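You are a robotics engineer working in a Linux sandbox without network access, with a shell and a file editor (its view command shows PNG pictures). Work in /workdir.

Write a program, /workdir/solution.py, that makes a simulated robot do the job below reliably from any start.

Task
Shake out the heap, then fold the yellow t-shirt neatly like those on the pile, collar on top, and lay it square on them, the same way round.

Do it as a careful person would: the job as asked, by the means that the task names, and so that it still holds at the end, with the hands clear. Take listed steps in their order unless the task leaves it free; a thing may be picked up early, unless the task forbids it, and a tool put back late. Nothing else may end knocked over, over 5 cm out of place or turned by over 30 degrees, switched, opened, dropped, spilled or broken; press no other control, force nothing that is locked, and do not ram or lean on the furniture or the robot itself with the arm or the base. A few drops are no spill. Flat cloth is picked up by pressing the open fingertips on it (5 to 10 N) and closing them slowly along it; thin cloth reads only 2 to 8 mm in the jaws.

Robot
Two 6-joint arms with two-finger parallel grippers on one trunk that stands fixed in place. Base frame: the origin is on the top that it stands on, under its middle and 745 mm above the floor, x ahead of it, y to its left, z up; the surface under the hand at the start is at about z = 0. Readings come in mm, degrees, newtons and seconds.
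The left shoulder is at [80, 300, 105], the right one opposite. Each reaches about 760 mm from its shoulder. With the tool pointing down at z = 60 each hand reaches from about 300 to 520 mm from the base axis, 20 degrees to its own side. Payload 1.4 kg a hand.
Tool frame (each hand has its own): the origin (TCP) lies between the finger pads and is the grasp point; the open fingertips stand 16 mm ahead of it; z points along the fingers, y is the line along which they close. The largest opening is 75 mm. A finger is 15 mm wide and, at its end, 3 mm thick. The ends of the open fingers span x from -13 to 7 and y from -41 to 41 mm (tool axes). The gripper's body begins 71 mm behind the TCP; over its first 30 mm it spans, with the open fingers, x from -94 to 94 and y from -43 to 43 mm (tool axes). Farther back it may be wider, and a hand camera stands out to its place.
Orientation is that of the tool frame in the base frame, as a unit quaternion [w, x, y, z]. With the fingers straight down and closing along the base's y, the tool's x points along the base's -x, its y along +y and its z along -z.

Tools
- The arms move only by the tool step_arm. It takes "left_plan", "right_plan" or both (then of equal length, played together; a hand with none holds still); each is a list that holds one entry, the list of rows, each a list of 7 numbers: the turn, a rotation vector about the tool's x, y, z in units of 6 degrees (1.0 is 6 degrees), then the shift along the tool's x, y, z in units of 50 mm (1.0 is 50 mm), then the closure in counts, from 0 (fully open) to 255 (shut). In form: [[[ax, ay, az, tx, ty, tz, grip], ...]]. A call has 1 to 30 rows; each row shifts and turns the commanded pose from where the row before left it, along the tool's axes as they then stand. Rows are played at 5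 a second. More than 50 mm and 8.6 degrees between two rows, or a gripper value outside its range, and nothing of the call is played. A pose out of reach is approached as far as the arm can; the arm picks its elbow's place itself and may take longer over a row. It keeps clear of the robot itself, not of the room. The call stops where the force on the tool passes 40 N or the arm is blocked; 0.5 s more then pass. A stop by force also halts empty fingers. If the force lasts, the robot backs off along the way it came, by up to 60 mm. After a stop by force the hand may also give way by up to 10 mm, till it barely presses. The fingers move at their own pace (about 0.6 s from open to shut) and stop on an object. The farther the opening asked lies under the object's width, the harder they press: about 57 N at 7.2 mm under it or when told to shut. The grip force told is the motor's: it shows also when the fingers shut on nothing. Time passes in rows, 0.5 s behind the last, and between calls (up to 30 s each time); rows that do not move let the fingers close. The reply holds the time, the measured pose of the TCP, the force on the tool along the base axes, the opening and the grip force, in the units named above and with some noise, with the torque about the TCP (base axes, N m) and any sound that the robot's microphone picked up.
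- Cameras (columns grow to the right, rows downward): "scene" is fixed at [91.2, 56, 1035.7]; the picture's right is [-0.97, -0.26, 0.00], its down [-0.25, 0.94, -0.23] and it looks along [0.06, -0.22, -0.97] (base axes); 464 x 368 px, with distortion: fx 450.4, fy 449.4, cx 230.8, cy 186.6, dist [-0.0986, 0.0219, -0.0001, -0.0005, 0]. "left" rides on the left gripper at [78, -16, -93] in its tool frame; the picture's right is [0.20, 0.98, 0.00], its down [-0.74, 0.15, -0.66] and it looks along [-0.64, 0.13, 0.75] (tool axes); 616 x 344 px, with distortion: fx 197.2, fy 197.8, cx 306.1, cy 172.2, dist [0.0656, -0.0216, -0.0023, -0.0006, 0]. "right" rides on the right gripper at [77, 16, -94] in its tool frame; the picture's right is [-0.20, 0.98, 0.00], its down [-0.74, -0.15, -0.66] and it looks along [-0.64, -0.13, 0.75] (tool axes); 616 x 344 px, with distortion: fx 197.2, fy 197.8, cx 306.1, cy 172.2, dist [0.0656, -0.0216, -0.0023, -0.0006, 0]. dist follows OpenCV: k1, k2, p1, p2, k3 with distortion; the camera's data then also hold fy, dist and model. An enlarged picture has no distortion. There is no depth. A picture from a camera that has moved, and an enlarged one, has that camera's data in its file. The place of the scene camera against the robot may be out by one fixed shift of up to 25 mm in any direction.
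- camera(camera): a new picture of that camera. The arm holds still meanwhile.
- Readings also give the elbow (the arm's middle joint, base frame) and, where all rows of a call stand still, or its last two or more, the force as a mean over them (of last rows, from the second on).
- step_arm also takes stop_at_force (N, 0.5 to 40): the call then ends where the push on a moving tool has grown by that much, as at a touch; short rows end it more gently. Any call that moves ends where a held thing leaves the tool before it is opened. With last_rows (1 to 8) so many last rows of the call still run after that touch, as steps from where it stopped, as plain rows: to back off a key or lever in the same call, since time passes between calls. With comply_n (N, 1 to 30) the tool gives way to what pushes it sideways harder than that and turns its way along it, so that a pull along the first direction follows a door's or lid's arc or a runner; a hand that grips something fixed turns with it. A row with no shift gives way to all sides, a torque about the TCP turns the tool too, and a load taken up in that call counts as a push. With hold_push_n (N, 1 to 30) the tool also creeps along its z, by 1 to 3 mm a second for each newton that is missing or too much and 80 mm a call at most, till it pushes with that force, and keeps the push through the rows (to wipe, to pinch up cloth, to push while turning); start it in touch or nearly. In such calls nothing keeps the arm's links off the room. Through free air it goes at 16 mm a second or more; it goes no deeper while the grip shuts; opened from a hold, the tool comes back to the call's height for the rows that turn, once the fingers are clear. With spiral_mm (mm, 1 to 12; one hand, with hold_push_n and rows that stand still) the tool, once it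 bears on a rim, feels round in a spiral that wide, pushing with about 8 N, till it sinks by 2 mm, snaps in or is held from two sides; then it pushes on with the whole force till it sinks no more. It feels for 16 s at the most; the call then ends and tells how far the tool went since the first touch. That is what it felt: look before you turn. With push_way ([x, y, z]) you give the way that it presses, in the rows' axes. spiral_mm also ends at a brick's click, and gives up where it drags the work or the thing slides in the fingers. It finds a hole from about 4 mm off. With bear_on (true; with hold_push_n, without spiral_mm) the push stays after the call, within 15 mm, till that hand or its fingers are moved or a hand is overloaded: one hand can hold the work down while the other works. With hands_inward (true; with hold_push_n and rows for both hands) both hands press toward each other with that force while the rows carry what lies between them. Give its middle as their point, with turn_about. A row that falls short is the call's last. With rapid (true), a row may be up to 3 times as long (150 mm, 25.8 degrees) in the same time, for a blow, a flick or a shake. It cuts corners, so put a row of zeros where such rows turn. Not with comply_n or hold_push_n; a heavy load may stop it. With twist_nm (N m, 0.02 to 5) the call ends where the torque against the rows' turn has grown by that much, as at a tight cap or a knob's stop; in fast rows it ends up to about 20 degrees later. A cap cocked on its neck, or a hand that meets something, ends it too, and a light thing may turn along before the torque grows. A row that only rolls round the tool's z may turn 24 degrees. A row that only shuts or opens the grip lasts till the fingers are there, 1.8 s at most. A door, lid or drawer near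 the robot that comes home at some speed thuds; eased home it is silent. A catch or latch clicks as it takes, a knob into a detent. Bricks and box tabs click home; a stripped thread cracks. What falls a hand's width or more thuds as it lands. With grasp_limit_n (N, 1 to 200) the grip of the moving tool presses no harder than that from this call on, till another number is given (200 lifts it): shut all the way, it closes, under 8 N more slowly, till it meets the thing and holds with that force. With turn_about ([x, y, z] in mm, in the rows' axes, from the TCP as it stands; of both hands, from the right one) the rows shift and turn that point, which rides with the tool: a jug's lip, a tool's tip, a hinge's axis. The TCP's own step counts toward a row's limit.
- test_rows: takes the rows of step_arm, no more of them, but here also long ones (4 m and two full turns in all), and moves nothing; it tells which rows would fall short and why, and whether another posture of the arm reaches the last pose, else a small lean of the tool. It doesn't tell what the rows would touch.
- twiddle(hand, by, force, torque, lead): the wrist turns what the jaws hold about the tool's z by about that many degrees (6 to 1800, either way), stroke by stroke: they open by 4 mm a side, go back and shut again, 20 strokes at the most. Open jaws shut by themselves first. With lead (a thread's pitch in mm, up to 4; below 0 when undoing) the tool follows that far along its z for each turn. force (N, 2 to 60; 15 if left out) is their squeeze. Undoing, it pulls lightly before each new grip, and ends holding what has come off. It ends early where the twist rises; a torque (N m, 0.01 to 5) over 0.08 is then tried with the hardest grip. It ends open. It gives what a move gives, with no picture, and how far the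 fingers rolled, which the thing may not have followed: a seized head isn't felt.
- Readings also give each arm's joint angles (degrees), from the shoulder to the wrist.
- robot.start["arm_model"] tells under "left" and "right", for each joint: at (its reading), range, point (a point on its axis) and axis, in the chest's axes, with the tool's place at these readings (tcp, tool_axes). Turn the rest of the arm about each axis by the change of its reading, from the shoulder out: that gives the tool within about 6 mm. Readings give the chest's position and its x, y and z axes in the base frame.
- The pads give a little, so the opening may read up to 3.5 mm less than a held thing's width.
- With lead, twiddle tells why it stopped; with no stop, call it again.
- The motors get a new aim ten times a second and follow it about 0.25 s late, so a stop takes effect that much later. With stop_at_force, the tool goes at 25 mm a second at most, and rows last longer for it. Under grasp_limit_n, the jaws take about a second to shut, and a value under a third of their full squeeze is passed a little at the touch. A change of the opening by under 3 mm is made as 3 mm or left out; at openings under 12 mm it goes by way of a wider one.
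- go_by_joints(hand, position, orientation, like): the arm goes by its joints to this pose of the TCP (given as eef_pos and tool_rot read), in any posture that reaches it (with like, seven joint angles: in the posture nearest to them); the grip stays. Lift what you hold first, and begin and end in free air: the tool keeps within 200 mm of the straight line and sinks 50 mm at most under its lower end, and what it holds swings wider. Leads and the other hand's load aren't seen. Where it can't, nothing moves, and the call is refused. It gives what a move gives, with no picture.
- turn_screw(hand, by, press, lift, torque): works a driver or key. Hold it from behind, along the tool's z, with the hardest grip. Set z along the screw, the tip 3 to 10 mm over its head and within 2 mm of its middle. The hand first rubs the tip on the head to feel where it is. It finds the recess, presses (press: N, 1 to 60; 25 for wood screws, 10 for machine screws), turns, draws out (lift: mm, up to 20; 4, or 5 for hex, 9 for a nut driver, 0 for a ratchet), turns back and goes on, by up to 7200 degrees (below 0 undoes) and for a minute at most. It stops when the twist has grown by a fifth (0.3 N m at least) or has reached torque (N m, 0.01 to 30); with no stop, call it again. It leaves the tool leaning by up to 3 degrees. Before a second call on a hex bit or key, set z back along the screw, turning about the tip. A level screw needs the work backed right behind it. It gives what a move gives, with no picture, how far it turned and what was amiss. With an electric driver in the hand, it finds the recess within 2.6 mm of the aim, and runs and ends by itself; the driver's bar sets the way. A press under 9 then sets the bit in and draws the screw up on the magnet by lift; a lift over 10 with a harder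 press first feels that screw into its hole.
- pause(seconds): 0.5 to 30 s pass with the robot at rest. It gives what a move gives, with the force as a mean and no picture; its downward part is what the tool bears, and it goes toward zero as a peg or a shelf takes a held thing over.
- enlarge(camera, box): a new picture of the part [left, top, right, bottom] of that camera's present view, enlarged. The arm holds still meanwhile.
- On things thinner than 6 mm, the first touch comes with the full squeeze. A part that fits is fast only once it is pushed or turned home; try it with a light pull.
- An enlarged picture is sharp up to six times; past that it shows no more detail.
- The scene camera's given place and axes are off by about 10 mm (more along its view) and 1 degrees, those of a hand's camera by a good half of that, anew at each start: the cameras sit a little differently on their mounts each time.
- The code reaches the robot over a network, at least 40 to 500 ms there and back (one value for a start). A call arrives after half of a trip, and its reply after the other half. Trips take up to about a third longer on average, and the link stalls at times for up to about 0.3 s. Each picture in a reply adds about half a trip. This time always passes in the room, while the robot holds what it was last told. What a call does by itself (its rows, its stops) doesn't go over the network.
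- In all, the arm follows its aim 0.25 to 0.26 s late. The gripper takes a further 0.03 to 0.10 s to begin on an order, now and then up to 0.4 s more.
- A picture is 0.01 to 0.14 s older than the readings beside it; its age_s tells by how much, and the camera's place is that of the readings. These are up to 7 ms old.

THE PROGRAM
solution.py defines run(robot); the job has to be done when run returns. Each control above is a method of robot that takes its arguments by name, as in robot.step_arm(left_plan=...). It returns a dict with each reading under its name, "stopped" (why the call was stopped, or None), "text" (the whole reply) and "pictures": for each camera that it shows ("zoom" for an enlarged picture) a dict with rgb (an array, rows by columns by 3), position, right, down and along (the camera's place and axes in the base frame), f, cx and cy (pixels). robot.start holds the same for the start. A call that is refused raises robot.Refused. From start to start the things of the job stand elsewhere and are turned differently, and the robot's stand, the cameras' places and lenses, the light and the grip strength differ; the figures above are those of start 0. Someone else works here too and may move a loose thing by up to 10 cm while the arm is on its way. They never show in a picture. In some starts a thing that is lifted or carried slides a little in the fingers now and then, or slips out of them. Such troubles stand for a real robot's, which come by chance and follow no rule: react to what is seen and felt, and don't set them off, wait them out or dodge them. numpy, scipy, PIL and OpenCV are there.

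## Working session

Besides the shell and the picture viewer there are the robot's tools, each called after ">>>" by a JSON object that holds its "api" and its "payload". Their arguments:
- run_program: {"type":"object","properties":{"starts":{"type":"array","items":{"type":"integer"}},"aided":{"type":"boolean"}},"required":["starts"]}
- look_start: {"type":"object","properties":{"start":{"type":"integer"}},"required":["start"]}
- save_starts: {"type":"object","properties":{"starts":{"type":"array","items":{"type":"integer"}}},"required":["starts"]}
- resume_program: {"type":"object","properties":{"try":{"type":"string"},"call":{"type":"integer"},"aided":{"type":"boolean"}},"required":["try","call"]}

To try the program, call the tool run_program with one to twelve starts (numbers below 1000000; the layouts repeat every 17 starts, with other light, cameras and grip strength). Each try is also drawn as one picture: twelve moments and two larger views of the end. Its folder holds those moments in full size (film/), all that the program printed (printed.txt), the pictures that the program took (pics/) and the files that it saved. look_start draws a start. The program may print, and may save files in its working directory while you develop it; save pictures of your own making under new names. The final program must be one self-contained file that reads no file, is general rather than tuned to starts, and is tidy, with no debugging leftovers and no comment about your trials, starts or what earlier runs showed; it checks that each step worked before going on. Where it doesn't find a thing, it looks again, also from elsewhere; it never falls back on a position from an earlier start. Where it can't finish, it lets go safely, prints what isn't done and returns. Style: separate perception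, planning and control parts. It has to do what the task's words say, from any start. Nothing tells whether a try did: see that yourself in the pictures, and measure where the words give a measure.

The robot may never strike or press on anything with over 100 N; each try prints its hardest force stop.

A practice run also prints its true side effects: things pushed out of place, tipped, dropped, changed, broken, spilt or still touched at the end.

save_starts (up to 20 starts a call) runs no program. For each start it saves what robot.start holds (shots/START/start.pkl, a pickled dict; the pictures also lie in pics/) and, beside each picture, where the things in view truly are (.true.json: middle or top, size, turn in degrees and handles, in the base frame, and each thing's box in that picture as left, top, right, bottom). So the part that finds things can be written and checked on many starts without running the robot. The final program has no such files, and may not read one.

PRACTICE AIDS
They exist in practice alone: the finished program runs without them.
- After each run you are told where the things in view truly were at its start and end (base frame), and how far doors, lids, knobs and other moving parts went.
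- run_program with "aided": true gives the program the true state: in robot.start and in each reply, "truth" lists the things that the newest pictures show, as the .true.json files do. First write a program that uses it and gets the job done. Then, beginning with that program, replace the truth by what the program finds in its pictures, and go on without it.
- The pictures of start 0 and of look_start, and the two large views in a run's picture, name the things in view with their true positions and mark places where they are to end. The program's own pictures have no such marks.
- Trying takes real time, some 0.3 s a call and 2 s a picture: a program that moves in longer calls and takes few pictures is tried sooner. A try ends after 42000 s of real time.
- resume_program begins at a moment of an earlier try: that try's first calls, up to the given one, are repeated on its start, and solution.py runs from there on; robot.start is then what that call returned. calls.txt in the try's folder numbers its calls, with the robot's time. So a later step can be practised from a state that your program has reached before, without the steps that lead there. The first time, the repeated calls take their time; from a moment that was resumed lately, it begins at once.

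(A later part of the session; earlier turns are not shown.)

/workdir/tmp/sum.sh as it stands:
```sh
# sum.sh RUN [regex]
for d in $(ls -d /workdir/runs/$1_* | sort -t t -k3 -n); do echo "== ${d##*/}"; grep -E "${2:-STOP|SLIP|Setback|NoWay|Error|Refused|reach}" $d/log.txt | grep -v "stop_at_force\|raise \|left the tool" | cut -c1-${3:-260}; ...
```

>>> {"api": "run_program", "payload": {"starts": [204,205,206,209,212,216,207,208,210,211,213,218], "aided": true}}

```text
start 204: the program ran to its end; ended at 492 s after 340 calls; force stops 0; side effects: none; picture: runs/042_start204/film.png
truly, at the start (base frame, mm): yellow t-shirt middle [237.0, -42.0, 28.0], its own corners (two of the hem, then the upper outer ends) [[299.0, -62.0, 2.0], [273.0, 26.0, 2.0], [243.0, 54.0, 1.0], [279.0, -126.0, 1.0]], the middle of its top edge [137.0, -19.0, 2.0], 21% lying open; folded pink t-shirt middle [345.0, -627.0, 39.0], turned 105.0 degrees; folded green t-shirt middle [335.0, -640.0, 18.0], turned 102.0 degrees; shirt board middle [341.0, -633.0, 4.0], turned 103.0 degrees
truly, at the end (base frame, mm): yellow t-shirt middle [370.0, -636.0, 67.0], its own corners (two of the hem, then the upper outer ends) [[321.0, -673.0, 58.0], [286.0, -628.0, 56.0], [362.0, -701.0, 73.0], [320.0, -609.0, 71.0]], the middle of its top edge [255.0, -681.0, 51.0], 25% lying open; folded pink t-shirt middle [357.0, -624.0, 39.0], turned 102.0 degrees; folded green t-shirt middle [346.0, -637.0, 18.0], turned 100.0 degrees; shirt board middle [352.0, -634.0, 4.0], turned 102.0 degrees

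start 205: the program ran to its end; ended at 422 s after 348 calls; force stops 1, the hardest at 40 N; side effects: none; picture: runs/042_start205/film.png
truly, at the start (base frame, mm): yellow t-shirt middle [217.0, -106.0, 28.0], its own corners (two of the hem, then the upper outer ends) [[277.0, -133.0, 2.0], [261.0, -42.0, 2.0], [234.0, -11.0, 1.0], [250.0, -194.0, 1.0]], the middle of its top edge [121.0, -72.0, 2.0], 21% lying open; folded pink t-shirt middle [385.0, -597.0, 39.0], turned 109.0 degrees; folded green t-shirt middle [376.0, -607.0, 18.0], turned 106.0 degrees; shirt board middle [382.0, -603.0, 4.0], turned 108.0 degrees
truly, at the end (base frame, mm): yellow t-shirt middle [406.0, -602.0, 65.0], its own corners (two of the hem, then the upper outer ends) [[354.0, -689.0, 51.0], [315.0, -603.0, 51.0], [388.0, -676.0, 69.0], [357.0, -578.0, 77.0]], the middle of its top edge [293.0, -642.0, 51.0], 26% lying open; folded pink t-shirt middle [393.0, -602.0, 39.0], turned 107.0 degrees; folded green t-shirt middle [383.0, -614.0, 18.0], turned 104.0 degrees; shirt board middle [388.0, -605.0, 4.0], turned 103.0 degrees

start 206: the program ran to its end; ended at 172 s after 125 calls; force stops 1, the hardest at 40 N; side effects: shirt on the floor; picture: runs/042_start206/film.png
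truly, at the start (base frame, mm): yellow t-shirt middle [227.0, -41.0, 28.0], its own corners (two of the hem, then the upper outer ends) [[288.0, -63.0, 2.0], [266.0, 26.0, 2.0], [237.0, 55.0, 1.0], [265.0, -126.0, 1.0]], the middle of its top edge [128.0, -13.0, 2.0], 21% lying open; folded pink t-shirt middle [316.0, -535.0, 39.0], turned 67.0 degrees; folded green t-shirt middle [307.0, -540.0, 18.0], turned 65.0 degrees; shirt board middle [310.0, -538.0, 4.0], turned 66.0 degrees
truly, at the end (base frame, mm): yellow t-shirt middle [562.0, -44.0, -728.0], its own corners (two of the hem, then the upper outer ends) [[535.0, -211.0, -712.0], [612.0, 16.0, -703.0], [583.0, 140.0, -743.0], [525.0, -231.0, -744.0]], the middle of its top edge [570.0, -2.0, -743.0], 30% lying open; folded pink t-shirt middle [316.0, -535.0, 39.0], turned 67.0 degrees; folded green t-shirt middle [307.0, -540.0, 18.0], turned 65.0 degrees; shirt board middle [310.0, -538.0, 4.0], turned 66.0 degrees

start 209: the program ran to its end; ended at 458 s after 332 calls; force stops 0; side effects: none; picture: runs/042_start209/film.png
truly, at the start (base frame, mm): yellow t-shirt middle [187.0, 80.0, 28.0], its own corners (two of the hem, then the upper outer ends) [[245.0, 50.0, 2.0], [234.0, 142.0, 2.0], [209.0, 174.0, 1.0], [214.0, -9.0, 1.0]], the middle of its top edge [93.0, 120.0, 2.0], 21% lying open; folded pink t-shirt middle [309.0, -489.0, 39.0], turned 89.0 degrees; folded green t-shirt middle [299.0, -491.0, 18.0], turned 86.0 degrees; shirt board middle [303.0, -493.0, 4.0], turned 88.0 degrees
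truly, at the end (base frame, mm): yellow t-shirt middle [324.0, -483.0, 65.0], its own corners (two of the hem, then the upper outer ends) [[224.0, -535.0, 57.0], [229.0, -448.0, 60.0], [271.0, -506.0, 68.0], [278.0, -465.0, 69.0]], the middle of its top edge [219.0, -503.0, 53.0], 26% lying open; folded pink t-shirt middle [312.0, -475.0, 39.0], turned 89.0 degrees; folded green t-shirt middle [302.0, -477.0, 18.0], turned 86.0 degrees; shirt board middle [306.0, -482.0, 4.0], turned 88.0 degrees

start 212: the program ran to its end; ended at 412 s after 309 calls; force stops 0; side effects: none; picture: runs/042_start212/film.png
truly, at the start (base frame, mm): yellow t-shirt middle [252.0, 7.0, 28.0], its own corners (two of the hem, then the upper outer ends) [[316.0, -9.0, 2.0], [284.0, 78.0, 2.0], [253.0, 104.0, 1.0], [299.0, -74.0, 1.0]], the middle of its top edge [151.0, 25.0, 2.0], 21% lying open; folded pink t-shirt middle [380.0, -575.0, 39.0], turned 116.0 degrees; folded green t-shirt middle [373.0, -581.0, 18.0], turned 113.0 degrees; shirt board middle [377.0, -582.0, 4.0], turned 114.0 degrees
truly, at the end (base frame, mm): yellow t-shirt middle [429.0, -555.0, 65.0], its own corners (two of the hem, then the upper outer ends) [[383.0, -628.0, 51.0], [320.0, -570.0, 55.0], [390.0, -577.0, 68.0], [426.0, -553.0, 66.0]], the middle of its top edge [326.0, -614.0, 51.0], 28% lying open; folded pink t-shirt middle [415.0, -551.0, 39.0], turned 113.0 degrees; folded green t-shirt middle [407.0, -559.0, 18.0], turned 110.0 degrees; shirt board middle [412.0, -560.0, 4.0], turned 112.0 degrees

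start 216: the program ran to its end; ended at 570 s after 433 calls; force stops 0; side effects: none; picture: runs/042_start216/film.png
truly, at the start (base frame, mm): yellow t-shirt middle [169.0, 35.0, 28.0], its own corners (two of the hem, then the upper outer ends) [[227.0, 5.0, 2.0], [216.0, 96.0, 2.0], [192.0, 129.0, 1.0], [196.0, -54.0, 1.0]], the middle of its top edge [75.0, 75.0, 2.0], 20% lying open; folded pink t-shirt middle [333.0, -559.0, 39.0], turned 84.0 degrees; folded green t-shirt middle [323.0, -557.0, 18.0], turned 81.0 degrees; shirt board middle [327.0, -563.0, 4.0], turned 83.0 degrees
truly, at the end (base frame, mm): yellow t-shirt middle [414.0, 46.0, 27.0], its own corners (two of the hem, then the upper outer ends) [[450.0, 17.0, 2.0], [485.0, 29.0, 4.0], [390.0, 37.0, 21.0], [387.0, 23.0, 1.0]], the middle of its top edge [471.0, 46.0, 2.0], 17% lying open; folded pink t-shirt middle [336.0, -542.0, 39.0], turned 85.0 degrees; folded green t-shirt middle [326.0, -541.0, 18.0], turned 82.0 degrees; shirt board middle [330.0, -550.0, 4.0], turned 84.0 degrees

start 207: the program ran to its end; ended at 643 s after 406 calls; force stops 0; side effects: none; picture: runs/042_start207/film.png
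truly, at the start (base frame, mm): yellow t-shirt middle [270.0, 39.0, 28.0], its own corners (two of the hem, then the upper outer ends) [[205.0, 37.0, 2.0], [259.0, -38.0, 2.0], [296.0, -54.0, 1.0], [203.0, 104.0, 1.0]], the middle of its top edge [372.0, 50.0, 2.0], 20% lying open; folded pink t-shirt middle [94.0, 536.0, 39.0], turned -92.0 degrees; folded green t-shirt middle [104.0, 537.0, 18.0], turned -95.0 degrees; shirt board middle [100.0, 540.0, 4.0], turned -93.0 degrees
truly, at the end (base frame, mm): yellow t-shirt middle [62.0, 527.0, 65.0], its own corners (two of the hem, then the upper outer ends) [[171.0, 591.0, 61.0], [141.0, 489.0, 61.0], [117.0, 583.0, 65.0], [87.0, 458.0, 78.0]], the middle of its top edge [164.0, 522.0, 54.0], 24% lying open

start 208: the program ran to its end; ended at 520 s after 387 calls; force stops 0; side effects: shirt board was pushed out of place; picture: runs/042_start208/film.png
truly, at the start (base frame, mm): yellow t-shirt middle [233.0, 14.0, 28.0], its own corners (two of the hem, then the upper outer ends) [[169.0, 4.0, 2.0], [231.0, -64.0, 2.0], [270.0, -76.0, 1.0], [159.0, 70.0, 1.0]], the middle of its top edge [333.0, 36.0, 2.0], 21% lying open; folded pink t-shirt middle [76.0, 579.0, 39.0], turned -92.0 degrees; folded green t-shirt middle [86.0, 580.0, 18.0], turned -95.0 degrees; shirt board middle [81.0, 583.0, 4.0], turned -93.0 degrees
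truly, at the end (base frame, mm): yellow t-shirt middle [84.0, 573.0, 64.0], its own corners (two of the hem, then the upper outer ends) [[181.0, 640.0, 58.0], [167.0, 528.0, 56.0], [112.0, 621.0, 67.0], [159.0, 526.0, 70.0]], the middle of its top edge [192.0, 569.0, 51.0], 27% lying open; shirt board middle [177.0, 541.0, 4.0], turned -66.0 degrees

start 210: the program ran to its end; ended at 585 s after 394 calls; force stops 0; side effects: none; picture: runs/042_start210/film.png
truly, at the start (base frame, mm): yellow t-shirt middle [320.0, 35.0, 28.0], its own corners (two of the hem, then the upper outer ends) [[264.0, 70.0, 2.0], [267.0, -22.0, 2.0], [288.0, -57.0, 1.0], [301.0, 126.0, 1.0]], the middle of its top edge [410.0, -14.0, 2.0], 20% lying open; folded pink t-shirt middle [183.0, 564.0, 39.0], turned -59.0 degrees; folded green t-shirt middle [188.0, 569.0, 18.0], turned -61.0 degrees; shirt board middle [185.0, 571.0, 4.0], turned -60.0 degrees
truly, at the end (base frame, mm): yellow t-shirt middle [192.0, 567.0, 62.0], its own corners (two of the hem, then the upper outer ends) [[257.0, 670.0, 54.0], [302.0, 567.0, 57.0], [221.0, 629.0, 58.0], [262.0, 533.0, 66.0]], the middle of its top edge [286.0, 622.0, 51.0], 27% lying open; folded pink t-shirt middle [192.0, 568.0, 39.0], turned -58.0 degrees; shirt board middle [196.0, 574.0, 4.0], turned -62.0 degrees

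start 211: the program ran to its end; ended at 633 s after 473 calls; force stops 1, the hardest at 40 N; side effects: none; picture: runs/042_start211/film.png
truly, at the start (base frame, mm): yellow t-shirt middle [325.0, 90.0, 28.0], its own corners (two of the hem, then the upper outer ends) [[260.0, 91.0, 2.0], [309.0, 14.0, 2.0], [346.0, -5.0, 1.0], [262.0, 158.0, 1.0]], the middle of its top edge [427.0, 94.0, 2.0], 21% lying open; folded pink t-shirt middle [172.0, 663.0, 39.0], turned -69.0 degrees; folded green t-shirt middle [181.0, 672.0, 18.0], turned -72.0 degrees; shirt board middle [175.0, 670.0, 4.0], turned -70.0 degrees
truly, at the end (base frame, mm): yellow t-shirt middle [148.0, 646.0, 64.0], its own corners (two of the hem, then the upper outer ends) [[193.0, 748.0, 54.0], [242.0, 638.0, 57.0], [156.0, 721.0, 62.0], [225.0, 618.0, 77.0]], the middle of its top edge [248.0, 699.0, 51.0], 27% lying open

start 213: the program ran to its end; ended at 517 s after 399 calls; force stops 2, the hardest at 40 N; side effects: none; picture: runs/042_start213/film.png
truly, at the start (base frame, mm): yellow t-shirt middle [258.0, 33.0, 28.0], its own corners (two of the hem, then the upper outer ends) [[205.0, 72.0, 2.0], [202.0, -20.0, 2.0], [222.0, -56.0, 1.0], [245.0, 126.0, 1.0]], the middle of its top edge [345.0, -20.0, 2.0], 21% lying open
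truly, at the end (base frame, mm): yellow t-shirt middle [39.0, 577.0, 66.0], its own corners (two of the hem, then the upper outer ends) [[138.0, 607.0, 51.0], [91.0, 507.0, 58.0], [93.0, 615.0, 69.0], [117.0, 525.0, 53.0]], the middle of its top edge [128.0, 517.0, 54.0], 26% lying open

start 218: the program ran to its end; ended at 487 s after 359 calls; force stops 0; side effects: none; picture: runs/042_start218/film.png
truly, at the start (base frame, mm): yellow t-shirt middle [235.0, 43.0, 28.0], its own corners (two of the hem, then the upper outer ends) [[171.0, 58.0, 2.0], [203.0, -28.0, 2.0], [235.0, -54.0, 1.0], [187.0, 123.0, 1.0]], the middle of its top edge [336.0, 26.0, 2.0], 20% lying open
truly, at the end (base frame, mm): yellow t-shirt middle [54.0, 560.0, 68.0], its own corners (two of the hem, then the upper outer ends) [[166.0, 606.0, 59.0], [138.0, 523.0, 62.0], [104.0, 615.0, 67.0], [111.0, 514.0, 77.0]], the middle of its top edge [159.0, 539.0, 73.0], 24% lying open
```

```bash
cd /workdir; cd tmp; bash sum.sh 042 'Setback|Missed|Slipped|refused|leant|STOP' 200 | head -120
```

```text
== 042_start204
== 042_start205
327 step_arm real=2914 t=395.7 right_plan=4 hold_push_n=8.684127434076027 | r [387.8, -443.6, 16.0] F=[-2, 0, 1] gap=0.0 STOP stopped in row 4 (right hand): the force on the tool passed its limit at 4
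== 042_start206
116 step_arm real=824 t=160.6 left_plan=21 right_plan=21 rapid=True | l [547.8, 106.0, 416.9] F=[2, -3, 1] gap=2.0 | r [545.0, -202.0, 413.7] F=[2, 0, 1] gap=1.8 STOP stopped in row 21 (left hand): th
# Slipped
# Setback the yellow shirt is not in view
<run_path>.Setback: the yellow shirt is not in view
<run_path>.Setback: the yellow shirt is not in view
== 042_start207
== 042_start208
== 042_start209
== 042_start210
== 042_start211
# Missed the shirt has been moved
413 step_arm real=3526 t=555.4 left_plan=5 hold_push_n=7.372964259697266 | l [282.0, 466.3, 16.4] F=[1, 0, 1] gap=0.0 STOP stopped in row 5 (left hand): the force on the tool passed its limit at 40 N 
== 042_start212
<run_path>.Setback: the pile is not quite back in its place
== 042_start213
256 step_arm real=2189 t=326.5 left_plan=24 hold_push_n=25.0 | l [51.9, 587.8, 64.8] F=[0, 0, 4] gap=75.0 STOP stopped in row 6 (left hand): the force on the tool passed its limit at 40 N (the reading
352 step_arm real=3302 t=460.4 left_plan=5 hold_push_n=6.579672891593589 | l [366.0, 350.4, 15.3] F=[-2, 1, 0] gap=0.0 STOP stopped in row 5 (left hand): the force on the tool passed its limit at 40 N
== 042_start216
# Missed the fingers did not catch the cloth
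# Missed the shirt slipped from the fingers
# Missed the fingers did not catch the cloth
# Setback the folded shirt has come apart
== 042_start218
```

```bash
cd /workdir/tmp; python x5.py 042 12 2>&1 | tail -30; python p7.py 042
```

```text
042_start204 r joints65 28 mean [-0.  -0.   0.2] rms 1.5 -> 1.5 turn [ 0.  0. -0.] sd [0.2 0.3 0.3]
042_start204 l joints64 42 mean [-1.2 -0.1 -2.8] rms 7.7 -> 6.8 turn [ 0.2  0.6 -0.1] sd [0.3 1.3 0.4]
042_start205 r joints44 40 mean [-0.6 -0.2 -0.1] rms 3.5 -> 3.5 turn [-0.   0.1 -0. ] sd [0.3 0.3 0.3]
042_start205 l joints28 41 mean [-1.2 -1.3  1.9] rms 4.6 -> 3.3 turn [-0.1 -0.5 -0.4] sd [0.3 0.3 0.2]
042_start207 l joints65 25 mean [-0.9  0.4 -0.2] rms 4.4 -> 4.3 turn [-0.  -0.   0.1] sd [0.4 0.3 0.3]
042_start207 r joints66 50 mean [-1.9  0.2 -1.2] rms 5.5 -> 4.8 turn [0.3 0.5 0.1] sd [0.6 0.8 0.3]
042_start208 l joints72 32 mean [-0.3 -0.1 -0.1] rms 3.0 -> 2.9 turn [0.1 0.1 0. ] sd [0.3 0.4 0.4]
042_start208 r joints73 37 mean [0.1 0.2 0.5] rms 2.7 -> 2.6 turn [ 0.1 -0.1 -0. ] sd [0.3 0.4 0.3]
042_start209 r joints78 37 mean [-0.2  0.1  0.2] rms 3.4 -> 3.4 turn [-0.  -0.2 -0. ] sd [0.3 0.3 0.3]
042_start209 l joints77 40 mean [-0.3 -0.4  0.5] rms 2.7 -> 2.6 turn [ 0.  -0.2  0. ] sd [0.3 0.3 0.3]
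042_start210 l joints59 41 mean [-0.1  0.4 -0.8] rms 2.3 -> 2.1 turn [ 0.  -0.   0.1] sd [0.3 0.3 0.2]
042_start210 r joints60 42 mean [-0.2  0.5  0.9] rms 3.1 -> 2.9 turn [-0.  -0.1 -0. ] sd [0.3 0.3 0.3]
042_start210 l joints280 13 mean [ 0.5 -0.6 -0.6] rms 2.8 -> 2.5 turn [-0.1  0.  -0.1] sd [0.2 0.3 0.3]
042_start211 l joints26 50 mean [-1.2 -0.2 -0.2] rms 2.4 -> 1.7 turn [-0.3  0.  -0. ] sd [0.3 0.3 0.3]
042_start211 r joints41 60 mean [-0.1  0.3  0.4] rms 1.7 -> 1.6 turn [ 0.  -0.1  0. ] sd [0.3 0.3 0.2]
042_start212 r joints68 33 mean [-0.6 -0.1  0.6] rms 3.6 -> 3.5 turn [-0.1  0.  -0.1] sd [0.2 0.2 0.3]
042_start212 l joints67 37 mean [ 0.5 -0.4  0. ] rms 3.1 -> 3.0 turn [ 0.1 -0.2  0.1] sd [0.3 0.3 0.2]
042_start213 l joints71 28 mean [-0.  -0.1  0.4] rms 1.6 -> 1.6 turn [ 0. -0. -0.] sd [0.3 0.2 0.3]
042_start213 r joints72 32 mean [-0.   0.6  0.2] rms 2.0 -> 1.9 turn [-0.  -0.2  0. ] sd [0.3 0.4 0.2]
042_start216 r joints93 38 mean [0.3 0.2 0.1] rms 1.8 -> 1.7 turn [-0.1 -0.1 -0. ] sd [0.3 0.3 0.3]
042_start216 l joints92 42 mean [-0.3 -0.   0.5] rms 2.0 -> 1.8 turn [-0.  -0.1  0.1] sd [0.4 0.3 0.3]
042_start218 l joints63 37 mean [-0.5  0.   0.2] rms 2.3 -> 2.2 turn [0.1 0.  0.1] sd [0.3 0.3 0.3]
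042_start218 r joints64 38 mean [ 0.  -1.1  1.6] rms 3.6 -> 3.0 turn [ 0.2 -0.1  0. ] sd [0.5 0.3 0.3]
042 204 R fold   5 collar  15 right -26 left   7 size [249. 170.]
042 205 R fold   1 collar   9 right  -3 left   6 size [240. 192.]
042 209 R fold   3 collar  -1 right -15 left  13 size [231. 187.]
042 212 R fold   5 collar  10 right -10 left  14 size [244. 193.]
042 207 L fold  13 collar -10 right   5 left  -3 size [233. 191.]
042 208 L fold   9 collar  -8 right  -1 left  10 size [230. 197.]
042 210 L fold   1 collar   9 right  11 left   7 size [239. 207.]
042 211 L fold  18 collar   4 right   1 left  12 size [250. 203.]
042 213 L fold   6 collar  -2 right  26 left   0 size [233. 216.]
042 218 L fold   6 collar  -7 right  -4 left -10 size [228. 174.]
```

View /workdir/tmp/a.png

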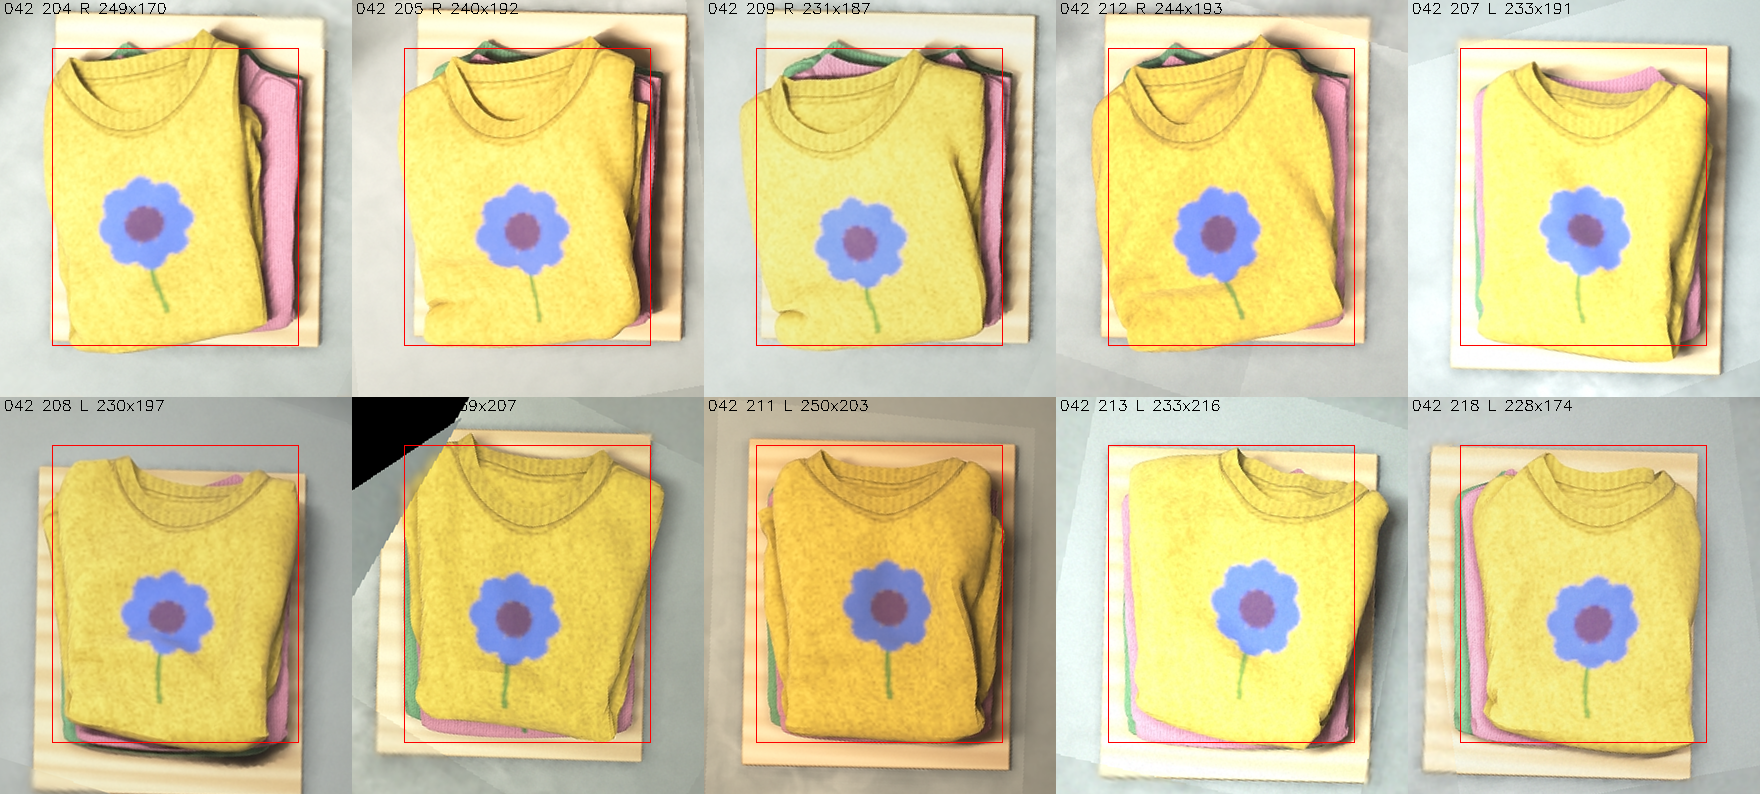

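View /workdir/runs/042_start206/film.png

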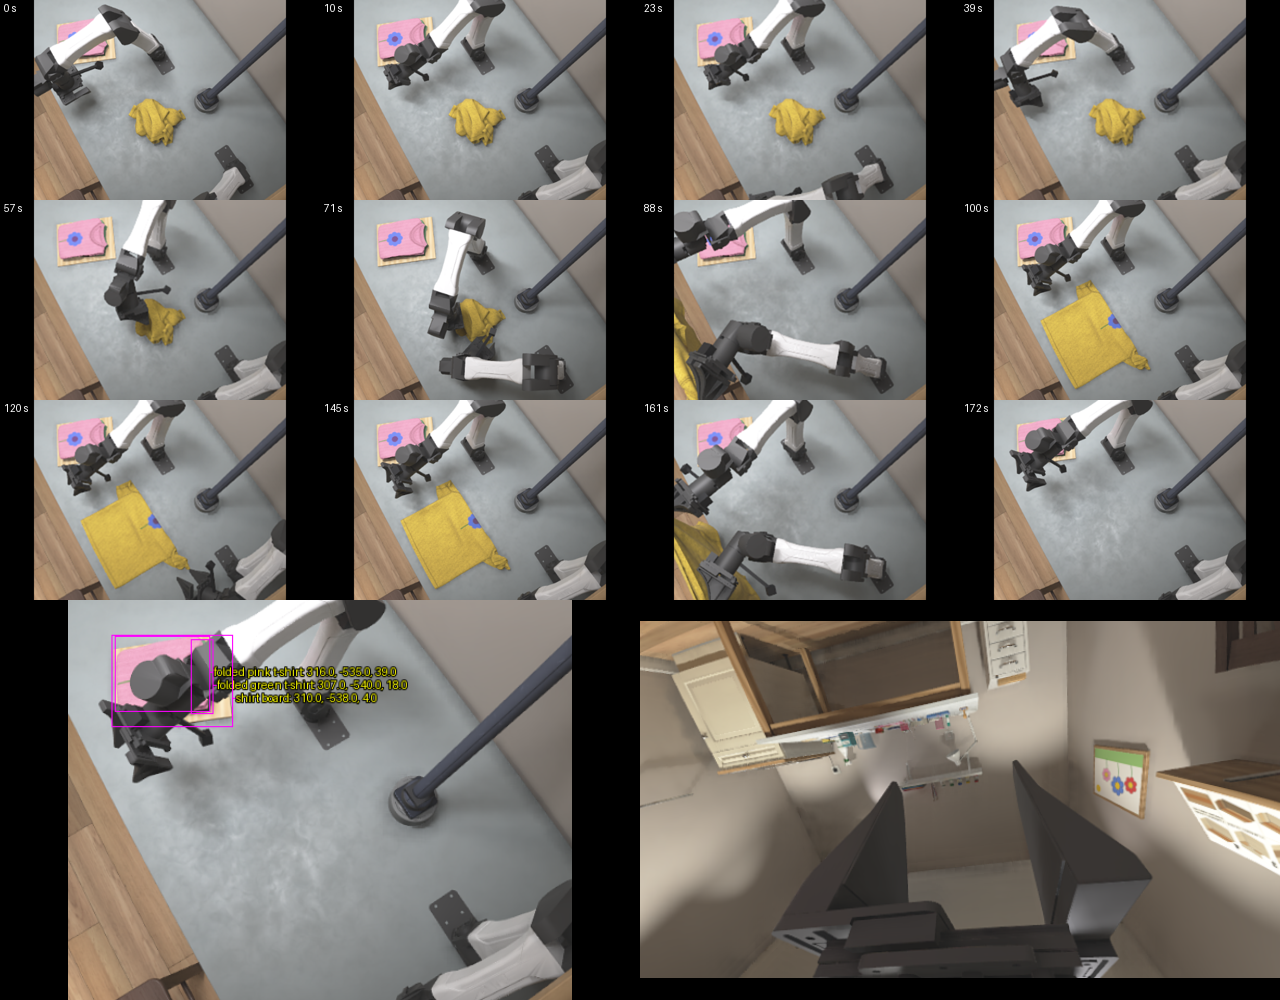

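```bash
cd /workdir; awk '/^10[5-9] |^11[0-9] |^12[0-5] |^#/' runs/042_start206/log.txt | tail -42 | cut -c1-420; sed -n 272,378p src/i_plans.py
```

```text
# spotted {'left': (0.0, None), 'right': (12080.0, array([ 334.1, -423.5]))}
# pile at [ 334.1 -423.5] 33261.0 [ 317.3 -525. ]
# pile [ 318.9 -544.3] 158.2 0.98 37820.0 [288.8   0.2] [('t-s', 227.0, -41.0, 73.0), ('pin', 316.0, -535.0, 67.0), ('gre', 307.0, -540.0, 65.0), ('oar', 310.0, -538.0, 66.0)]
# take {'left': array([235. ,  67.1,  16.5,  19.8, -30.1, -10.8]), 'right': array([ 306.2, -122.5,   16.3,   71. ,    1.3,    3.8])} {'left': array([549.5, -30.4, 457.8,  -3.4, 109.4,  18.1]), 'right': array([ 549.4, -222.9,  456.6,   47.8,   98.2,   15.5])}
# pinched left Grip 42 lag -2.7 gap 2.8 [-5.9 -5.  10.5]
# pinched right Grip 42 lag -5.9 gap 2.5 [-6.5 -0.5  1.1]
# span 420.23920544512225
# opened [20, 48] [2.5, 2.2]
# located cuff [521.3 -45.2] 179.6 0.82 105130.0
# survey [12, 19] [ -0.1   0.4  -0.1  -3.   -1.4   3.2   0.2   0.5  -0.2  -1.3  -1.4  -0.8  -0.3  -0.1   0.1   2.2  -1.4   4.5   0.7   0.3   0.5  -0.9   3.5  -0.8  -0.8  -0.6  -0.   11.9  16.4 -19.    2.5]
105 camera real=661 t=None camera=scene TRUE own=[[502, -215, 2], [513, 110, 8], [222, 188, 9], [296, -254, 1]] neck=[326, -9, 3] open=0.69 top=25.0
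106 enlarge real=662 t=None camera=scene box=[60, 137, 205, 252] TRUE own=[[502, -215, 2], [513, 110, 8], [222, 188, 9], [296, -254, 1]] neck=[326, -9, 3] open=0.69 top=25.0
107 enlarge real=663 t=None camera=scene box=[60, 243, 205, 358] TRUE own=[[502, -215, 2], [513, 110, 8], [222, 188, 9], [296, -254, 1]] neck=[326, -9, 3] open=0.69 top=25.0
108 enlarge real=663 t=None camera=scene box=[167, 137, 312, 252] TRUE own=[[502, -215, 2], [513, 110, 8], [222, 188, 9], [296, -254, 1]] neck=[326, -9, 3] open=0.69 top=25.0
109 enlarge real=664 t=None camera=scene box=[167, 243, 312, 358] TRUE own=[[502, -215, 2], [513, 110, 8], [222, 188, 9], [296, -254, 1]] neck=[326, -9, 3] open=0.69 top=25.0
# located cuff [520.6 -55.2] 177.8 0.97 104428.0
110 step_arm real=667 t=150.0 left_plan=10 right_plan=10 rapid=True | l [500.4, 115.5, 80.7] F=[-1, 0, 1] gap=37.0 | r [495.1, -213.4, 78.9] F=[-5, 0, -1] gap=37.8
111 camera real=668 t=None camera=scene TRUE own=[[502, -215, 2], [513, 110, 8], [222, 188, 9], [296, -254, 1]] neck=[326, -9, 3] open=0.69 top=25.0
# take {'left': array([498.1, 105.2,  16.6, -83.2,  -4.1, -28.7]), 'right': array([ 486.5, -211.2,   16.8,   78.8,   -4.3,   17.2])} {'left': array([550. , 105.1, 454.2, -52.1,  83.3,  54.6]), 'right': array([ 549.5, -207.2,  454.2,   81. ,   97.7,   18.5])}
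112 step_arm real=676 t=152.0 left_plan=4 right_plan=4 | l [501.3, 116.6, 15.7] F=[2, 0, 1] gap=37.0 | r [497.4, -213.2, 17.0] F=[0, -1, 5] gap=37.8
113 step_arm real=687 t=152.8 left_plan=1 right_plan=1 | l [500.8, 115.2, 13.8] F=[2, 0, 8] gap=37.0 | r [497.1, -213.6, 16.5] F=[3, 1, 10] gap=37.8
114 step_arm real=705 t=153.8 left_plan=2 right_plan=2 | l [498.0, 112.7, 14.4] F=[1, 0, 5] gap=23.2 | r [491.7, -211.9, 17.1] F=[-2, 0, 4] gap=23.5
# mid left -2.3 5.9 short 8.2 [ 1.2 -0.1  5.4] 23.2
# mid right 0.6 6.2 short 5.5 [-2.4  0.   3.8] 23.5
115 step_arm real=741 t=155.7 left_plan=4 right_plan=4 | l [490.8, 110.4, 14.6] F=[3, 0, 10] gap=2.0 | r [483.1, -208.9, 17.5] F=[3, 1, 7] gap=2.0
# pinched left Scoop 37 lag 4.6 gap 2.0 [ 5.1 -3.7 -0.8]
# pinched right Scoop 37 lag 3.2 gap 2.0 [ 3.4  0.8 -1.4]
116 step_arm real=824 t=160.6 left_plan=21 right_plan=21 rapid=True | l [547.8, 106.0, 416.9] F=[2, -3, 1] gap=2.0 | r [545.0, -202.0, 413.7] F=[2, 0, 1] gap=1.8 STOP stopped in row 21 (left hand): the force on the tool passed its limit at 40 N (the reading
117 step_arm real=865 t=163.0 left_plan=9 right_plan=9 rapid=True | l [372.3, 117.3, 71.7] F=[0, 0, 0] gap=2.0 | r [369.3, -203.5, 77.0] F=[-2, -1, -1] gap=1.8
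118 step_arm real=876 t=163.9 left_plan=1 right_plan=1 | l [371.6, 117.2, 71.0] F=[0, 2, 0] gap=2.0 | r [367.8, -204.0, 75.1] F=[0, 0, 0] gap=1.8
119 step_arm real=891 t=164.9 left_plan=1 right_plan=1 | l [371.9, 117.1, 70.3] F=[0, 1, 0] gap=40.0 | r [367.0, -204.4, 73.9] F=[0, 0, -1] gap=39.8
120 step_arm real=912 t=166.2 left_plan=3 right_plan=3 | l [372.3, 117.2, 125.9] F=[0, -2, -1] gap=40.0 | r [366.5, -206.3, 130.7] F=[0, 0, -1] gap=39.8
# Slipped
121 step_arm real=914 t=168.2 left_plan=6 right_plan=6 rapid=True | l [444.4, 314.7, 114.8] F=[-1, 0, 0] gap=40.0 | r [446.5, -305.9, 117.6] F=[2, -1, 1] gap=39.8
122 go_by_joints real=914 t=169.1 hand=left position=[442.57924552772033, 312.3642763330531, 111.39934780562812] orientation=[0.5396552442043536, -0.03201833742142144, 0.841263595805238, -0.004754560373868005] like=[-2.9, -14.2, 0.0, 143.4, -15.2, 89.0, 2.0]
123 go_by_joints real=915 t=169.9 hand=right position=[446.13771350588775, -306.62929511389416, 117.23660120032305] orientation=[0.5520691818061308, 0.0010875728973424002, 0.8336861279091302, 0.01363362816655311] like=[-2.2, -14.2, 0.0, 143.7, -16.5, 87.0, 0.1]
124 camera real=916 t=None camera=scene TRUE own=[[535, -211, -712], [612, 16, -703], [583, 140, -743], [525, -231, -744]] neck=[570, -2, -743] open=0.3 top=-686.0
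# Setback the yellow shirt is not in view
# Traceback (most recent call last):
# Traceback (most recent call last):
125 step_arm real=917 t=171.8 left_plan=3 right_plan=3 rapid=True | l [443.9, 314.0, 113.7] F=[-2, 0, 0] gap=75.0 | r [442.6, -304.4, 215.5] F=[-1, 0, -1] gap=74.8
        if paths:
            return openings, opened, {hand: kept_up(path, max(openings[hand], 30)) for hand, path in paths.items()}
    return openings, opened, None


def kept_up(path, opening):
    """The path, raised where leaning would bring one of the open fingertips lower than they start."""
    lowest = tips_of(path)[:, 2] - opening / 2 * abs(tool_axes(path)[:, 2, 1])
    return path + np.maximum(lowest[0] - lowest, 0)[:, None] * UP


def corrected(path, grip, course, held):
    """A path that ends where the cloth belongs which is really held, rather than the grip's point."""
    miss, way = np.clip(held - grip.point, -11, 11), unit(course[0, :2] - grip.point)
    shift = np.linspace(miss, turned(miss - 2 * (miss @ way) * way, course[-1, 3]), len(path))
    return path + np.pad(shift, ((0, 0), (0, 4)))


def landings(cell, hand, grip, closed, course):
    """The choices of poses in which to let go at the end of a course: the mirror image of the pinch is best."""
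    *tip, turn = course[-1]
    back = unit(grip.point - course[0, :2])
    sense, skew = grip.sense(closed[3]), round(2 * wrap(closed[3] - bearing(back) - 90, 180))
    lean = closed[4:] + (RELEASE_LEAN - closed[4:] @ back) * back
    return cell.choices(hand, np.array(tip), closed[3] + turn - skew, (min(skew, 0) - 27, max(skew, 0) + 27),
                        sense * np.array([48, 34, 18, 0, -18, -36]), turned(lean, turn), (-sense * STROKE_ROOM, 0.0))


def carries(cell, now, moves, pace):
    """Ways to make one move, or two at once, best first, as (grips, poses at the pinch, paths, courses) by hand."""
    options = []
    for hands in itertools.permutations(SIDE, len(moves)):
        grips, courses = (dict(zip(hands, part)) for part in zip(*moves))
        for found in pinches(cell, now, grips):
            for cost, closed in found[:21:20]:
                choices = {hand: landings(cell, hand, grips[hand], closed[hand], courses[hand]) for hand in hands}
                options += [(cost + more, grips, courses, closed, end) for more, end in cell.matches(choices, now)[:1]]
    for cost, grips, courses, closed, end in sorted(options, key=lambda option: option[0])[:4]:
        keys = {hand: along_course(hand, closed[hand], end[hand], courses[hand]) for hand in grips}
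        paths = cell.rows({**now, **closed}, keys, [-1], pace, 15)
        cell.last_cost = cost  # DEV
        if paths:
            yield grips, closed, paths, courses


# =============================================================================
# Planning: holding the shirt up and laying it out
# =============================================================================

HANG_TOPS = ((565.0, 455.0), (600.0, 428.0))
LAY_SHIFTS = ((0, 0), (15, 0), (15, 15), (30, 15), (50, 25), (80, 35))


class Lay(NamedTuple):
    """How cloth that hangs `length` from the hands is laid out; y and slant count towards the pile's side."""
    length: float
    x: float
    y: float
    stroke: float
    slant: float = 0.0
    shakes: int = 0
    sweep: float = 50.0
    pace: float = 55.0
    widest: float = 0.0


BY_CUFFS = Lay(280, 220, 20, stroke=120, shakes=2, pace=70, widest=490)
BY_HEM = Lay(400, 175, 0, stroke=170, slant=5.0)
BY_FLANK = Lay(330, 200, 10, stroke=170)
BY_FOLD_LINE = Lay(222, 243, -12, stroke=150, slant=-3.0, sweep=180)
BY_FOLD = Lay(200, 248, -10, stroke=170, slant=-3.0, sweep=190)


def holding(hand, xy, z, spin, under_shelf):
    """A pose for holding cloth: the higher and farther out it is, the more the tool leans."""
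    heading, radius = bearing(xy - foot(hand)), np.linalg.norm(xy - foot(hand))
    lean = np.interp(z, [0, 140, 330, 460], [np.interp(radius, [160, 280, 520, 650], [-12, 16, 16, 45]), 45, 85, 100])
    if under_shelf:
        heading = np.interp(z, [200, 400], [heading, SIDE[hand] * np.interp(xy[1] * SIDE[hand], [-50, 120], [-15, 20])])
    roll = np.interp(z, [100, 350], [100, 70 if under_shelf else 103])
    return on_tips([*xy, z, heading + np.clip(spin - heading, -roll, roll), *(lean * direction(heading))])


class Hang:
    """Both hands holding the cloth, their fingertips `span` apart; `top` is the x and z to which they raise it."""

    def __init__(self, cell, span, spins, top):
        self.cell, self.span, self.spins, self.top = cell, span, spins, top

    def pair(self, middle, z, turn=0.0):
        return {hand: holding(hand, middle + side * self.span / 2 * direction(90 + turn), z, self.spins[hand] + turn,
                              side != self.cell.open_side) for hand, side in SIDE.items()}

    def aside(self, widest=0.0):
        """The y of the hands' middle that keeps them from under the shelf."""
        return self.cell.open_side * max(widest / 2 - 118, self.span / 2 - 110)

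    def aloft(self, x, z, widest=0.0):
        return self.pair([x, self.aside(widest)], z)

    def laying(self, now, lay):
        """Paths that shake the cloth, lower its edge to the table, and lay it out by drawing the hands back."""
        side, (far, high) = self.cell.open_side, self.top
        shakes = [self.aloft(far + 10, z) for z in (high - 85, high + 5) * lay.shakes]
        for shaking, (more, inward) in itertools.product((shakes, []) if shakes else ([],), LAY_SHIFTS):
            x, stages = lay.x + more, []
            for ahead, z in ((620, np.clip(lay.length + 35, 400, high)), (620, lay.length + 14), (620 - lay.sweep, lay.length - 18),
```

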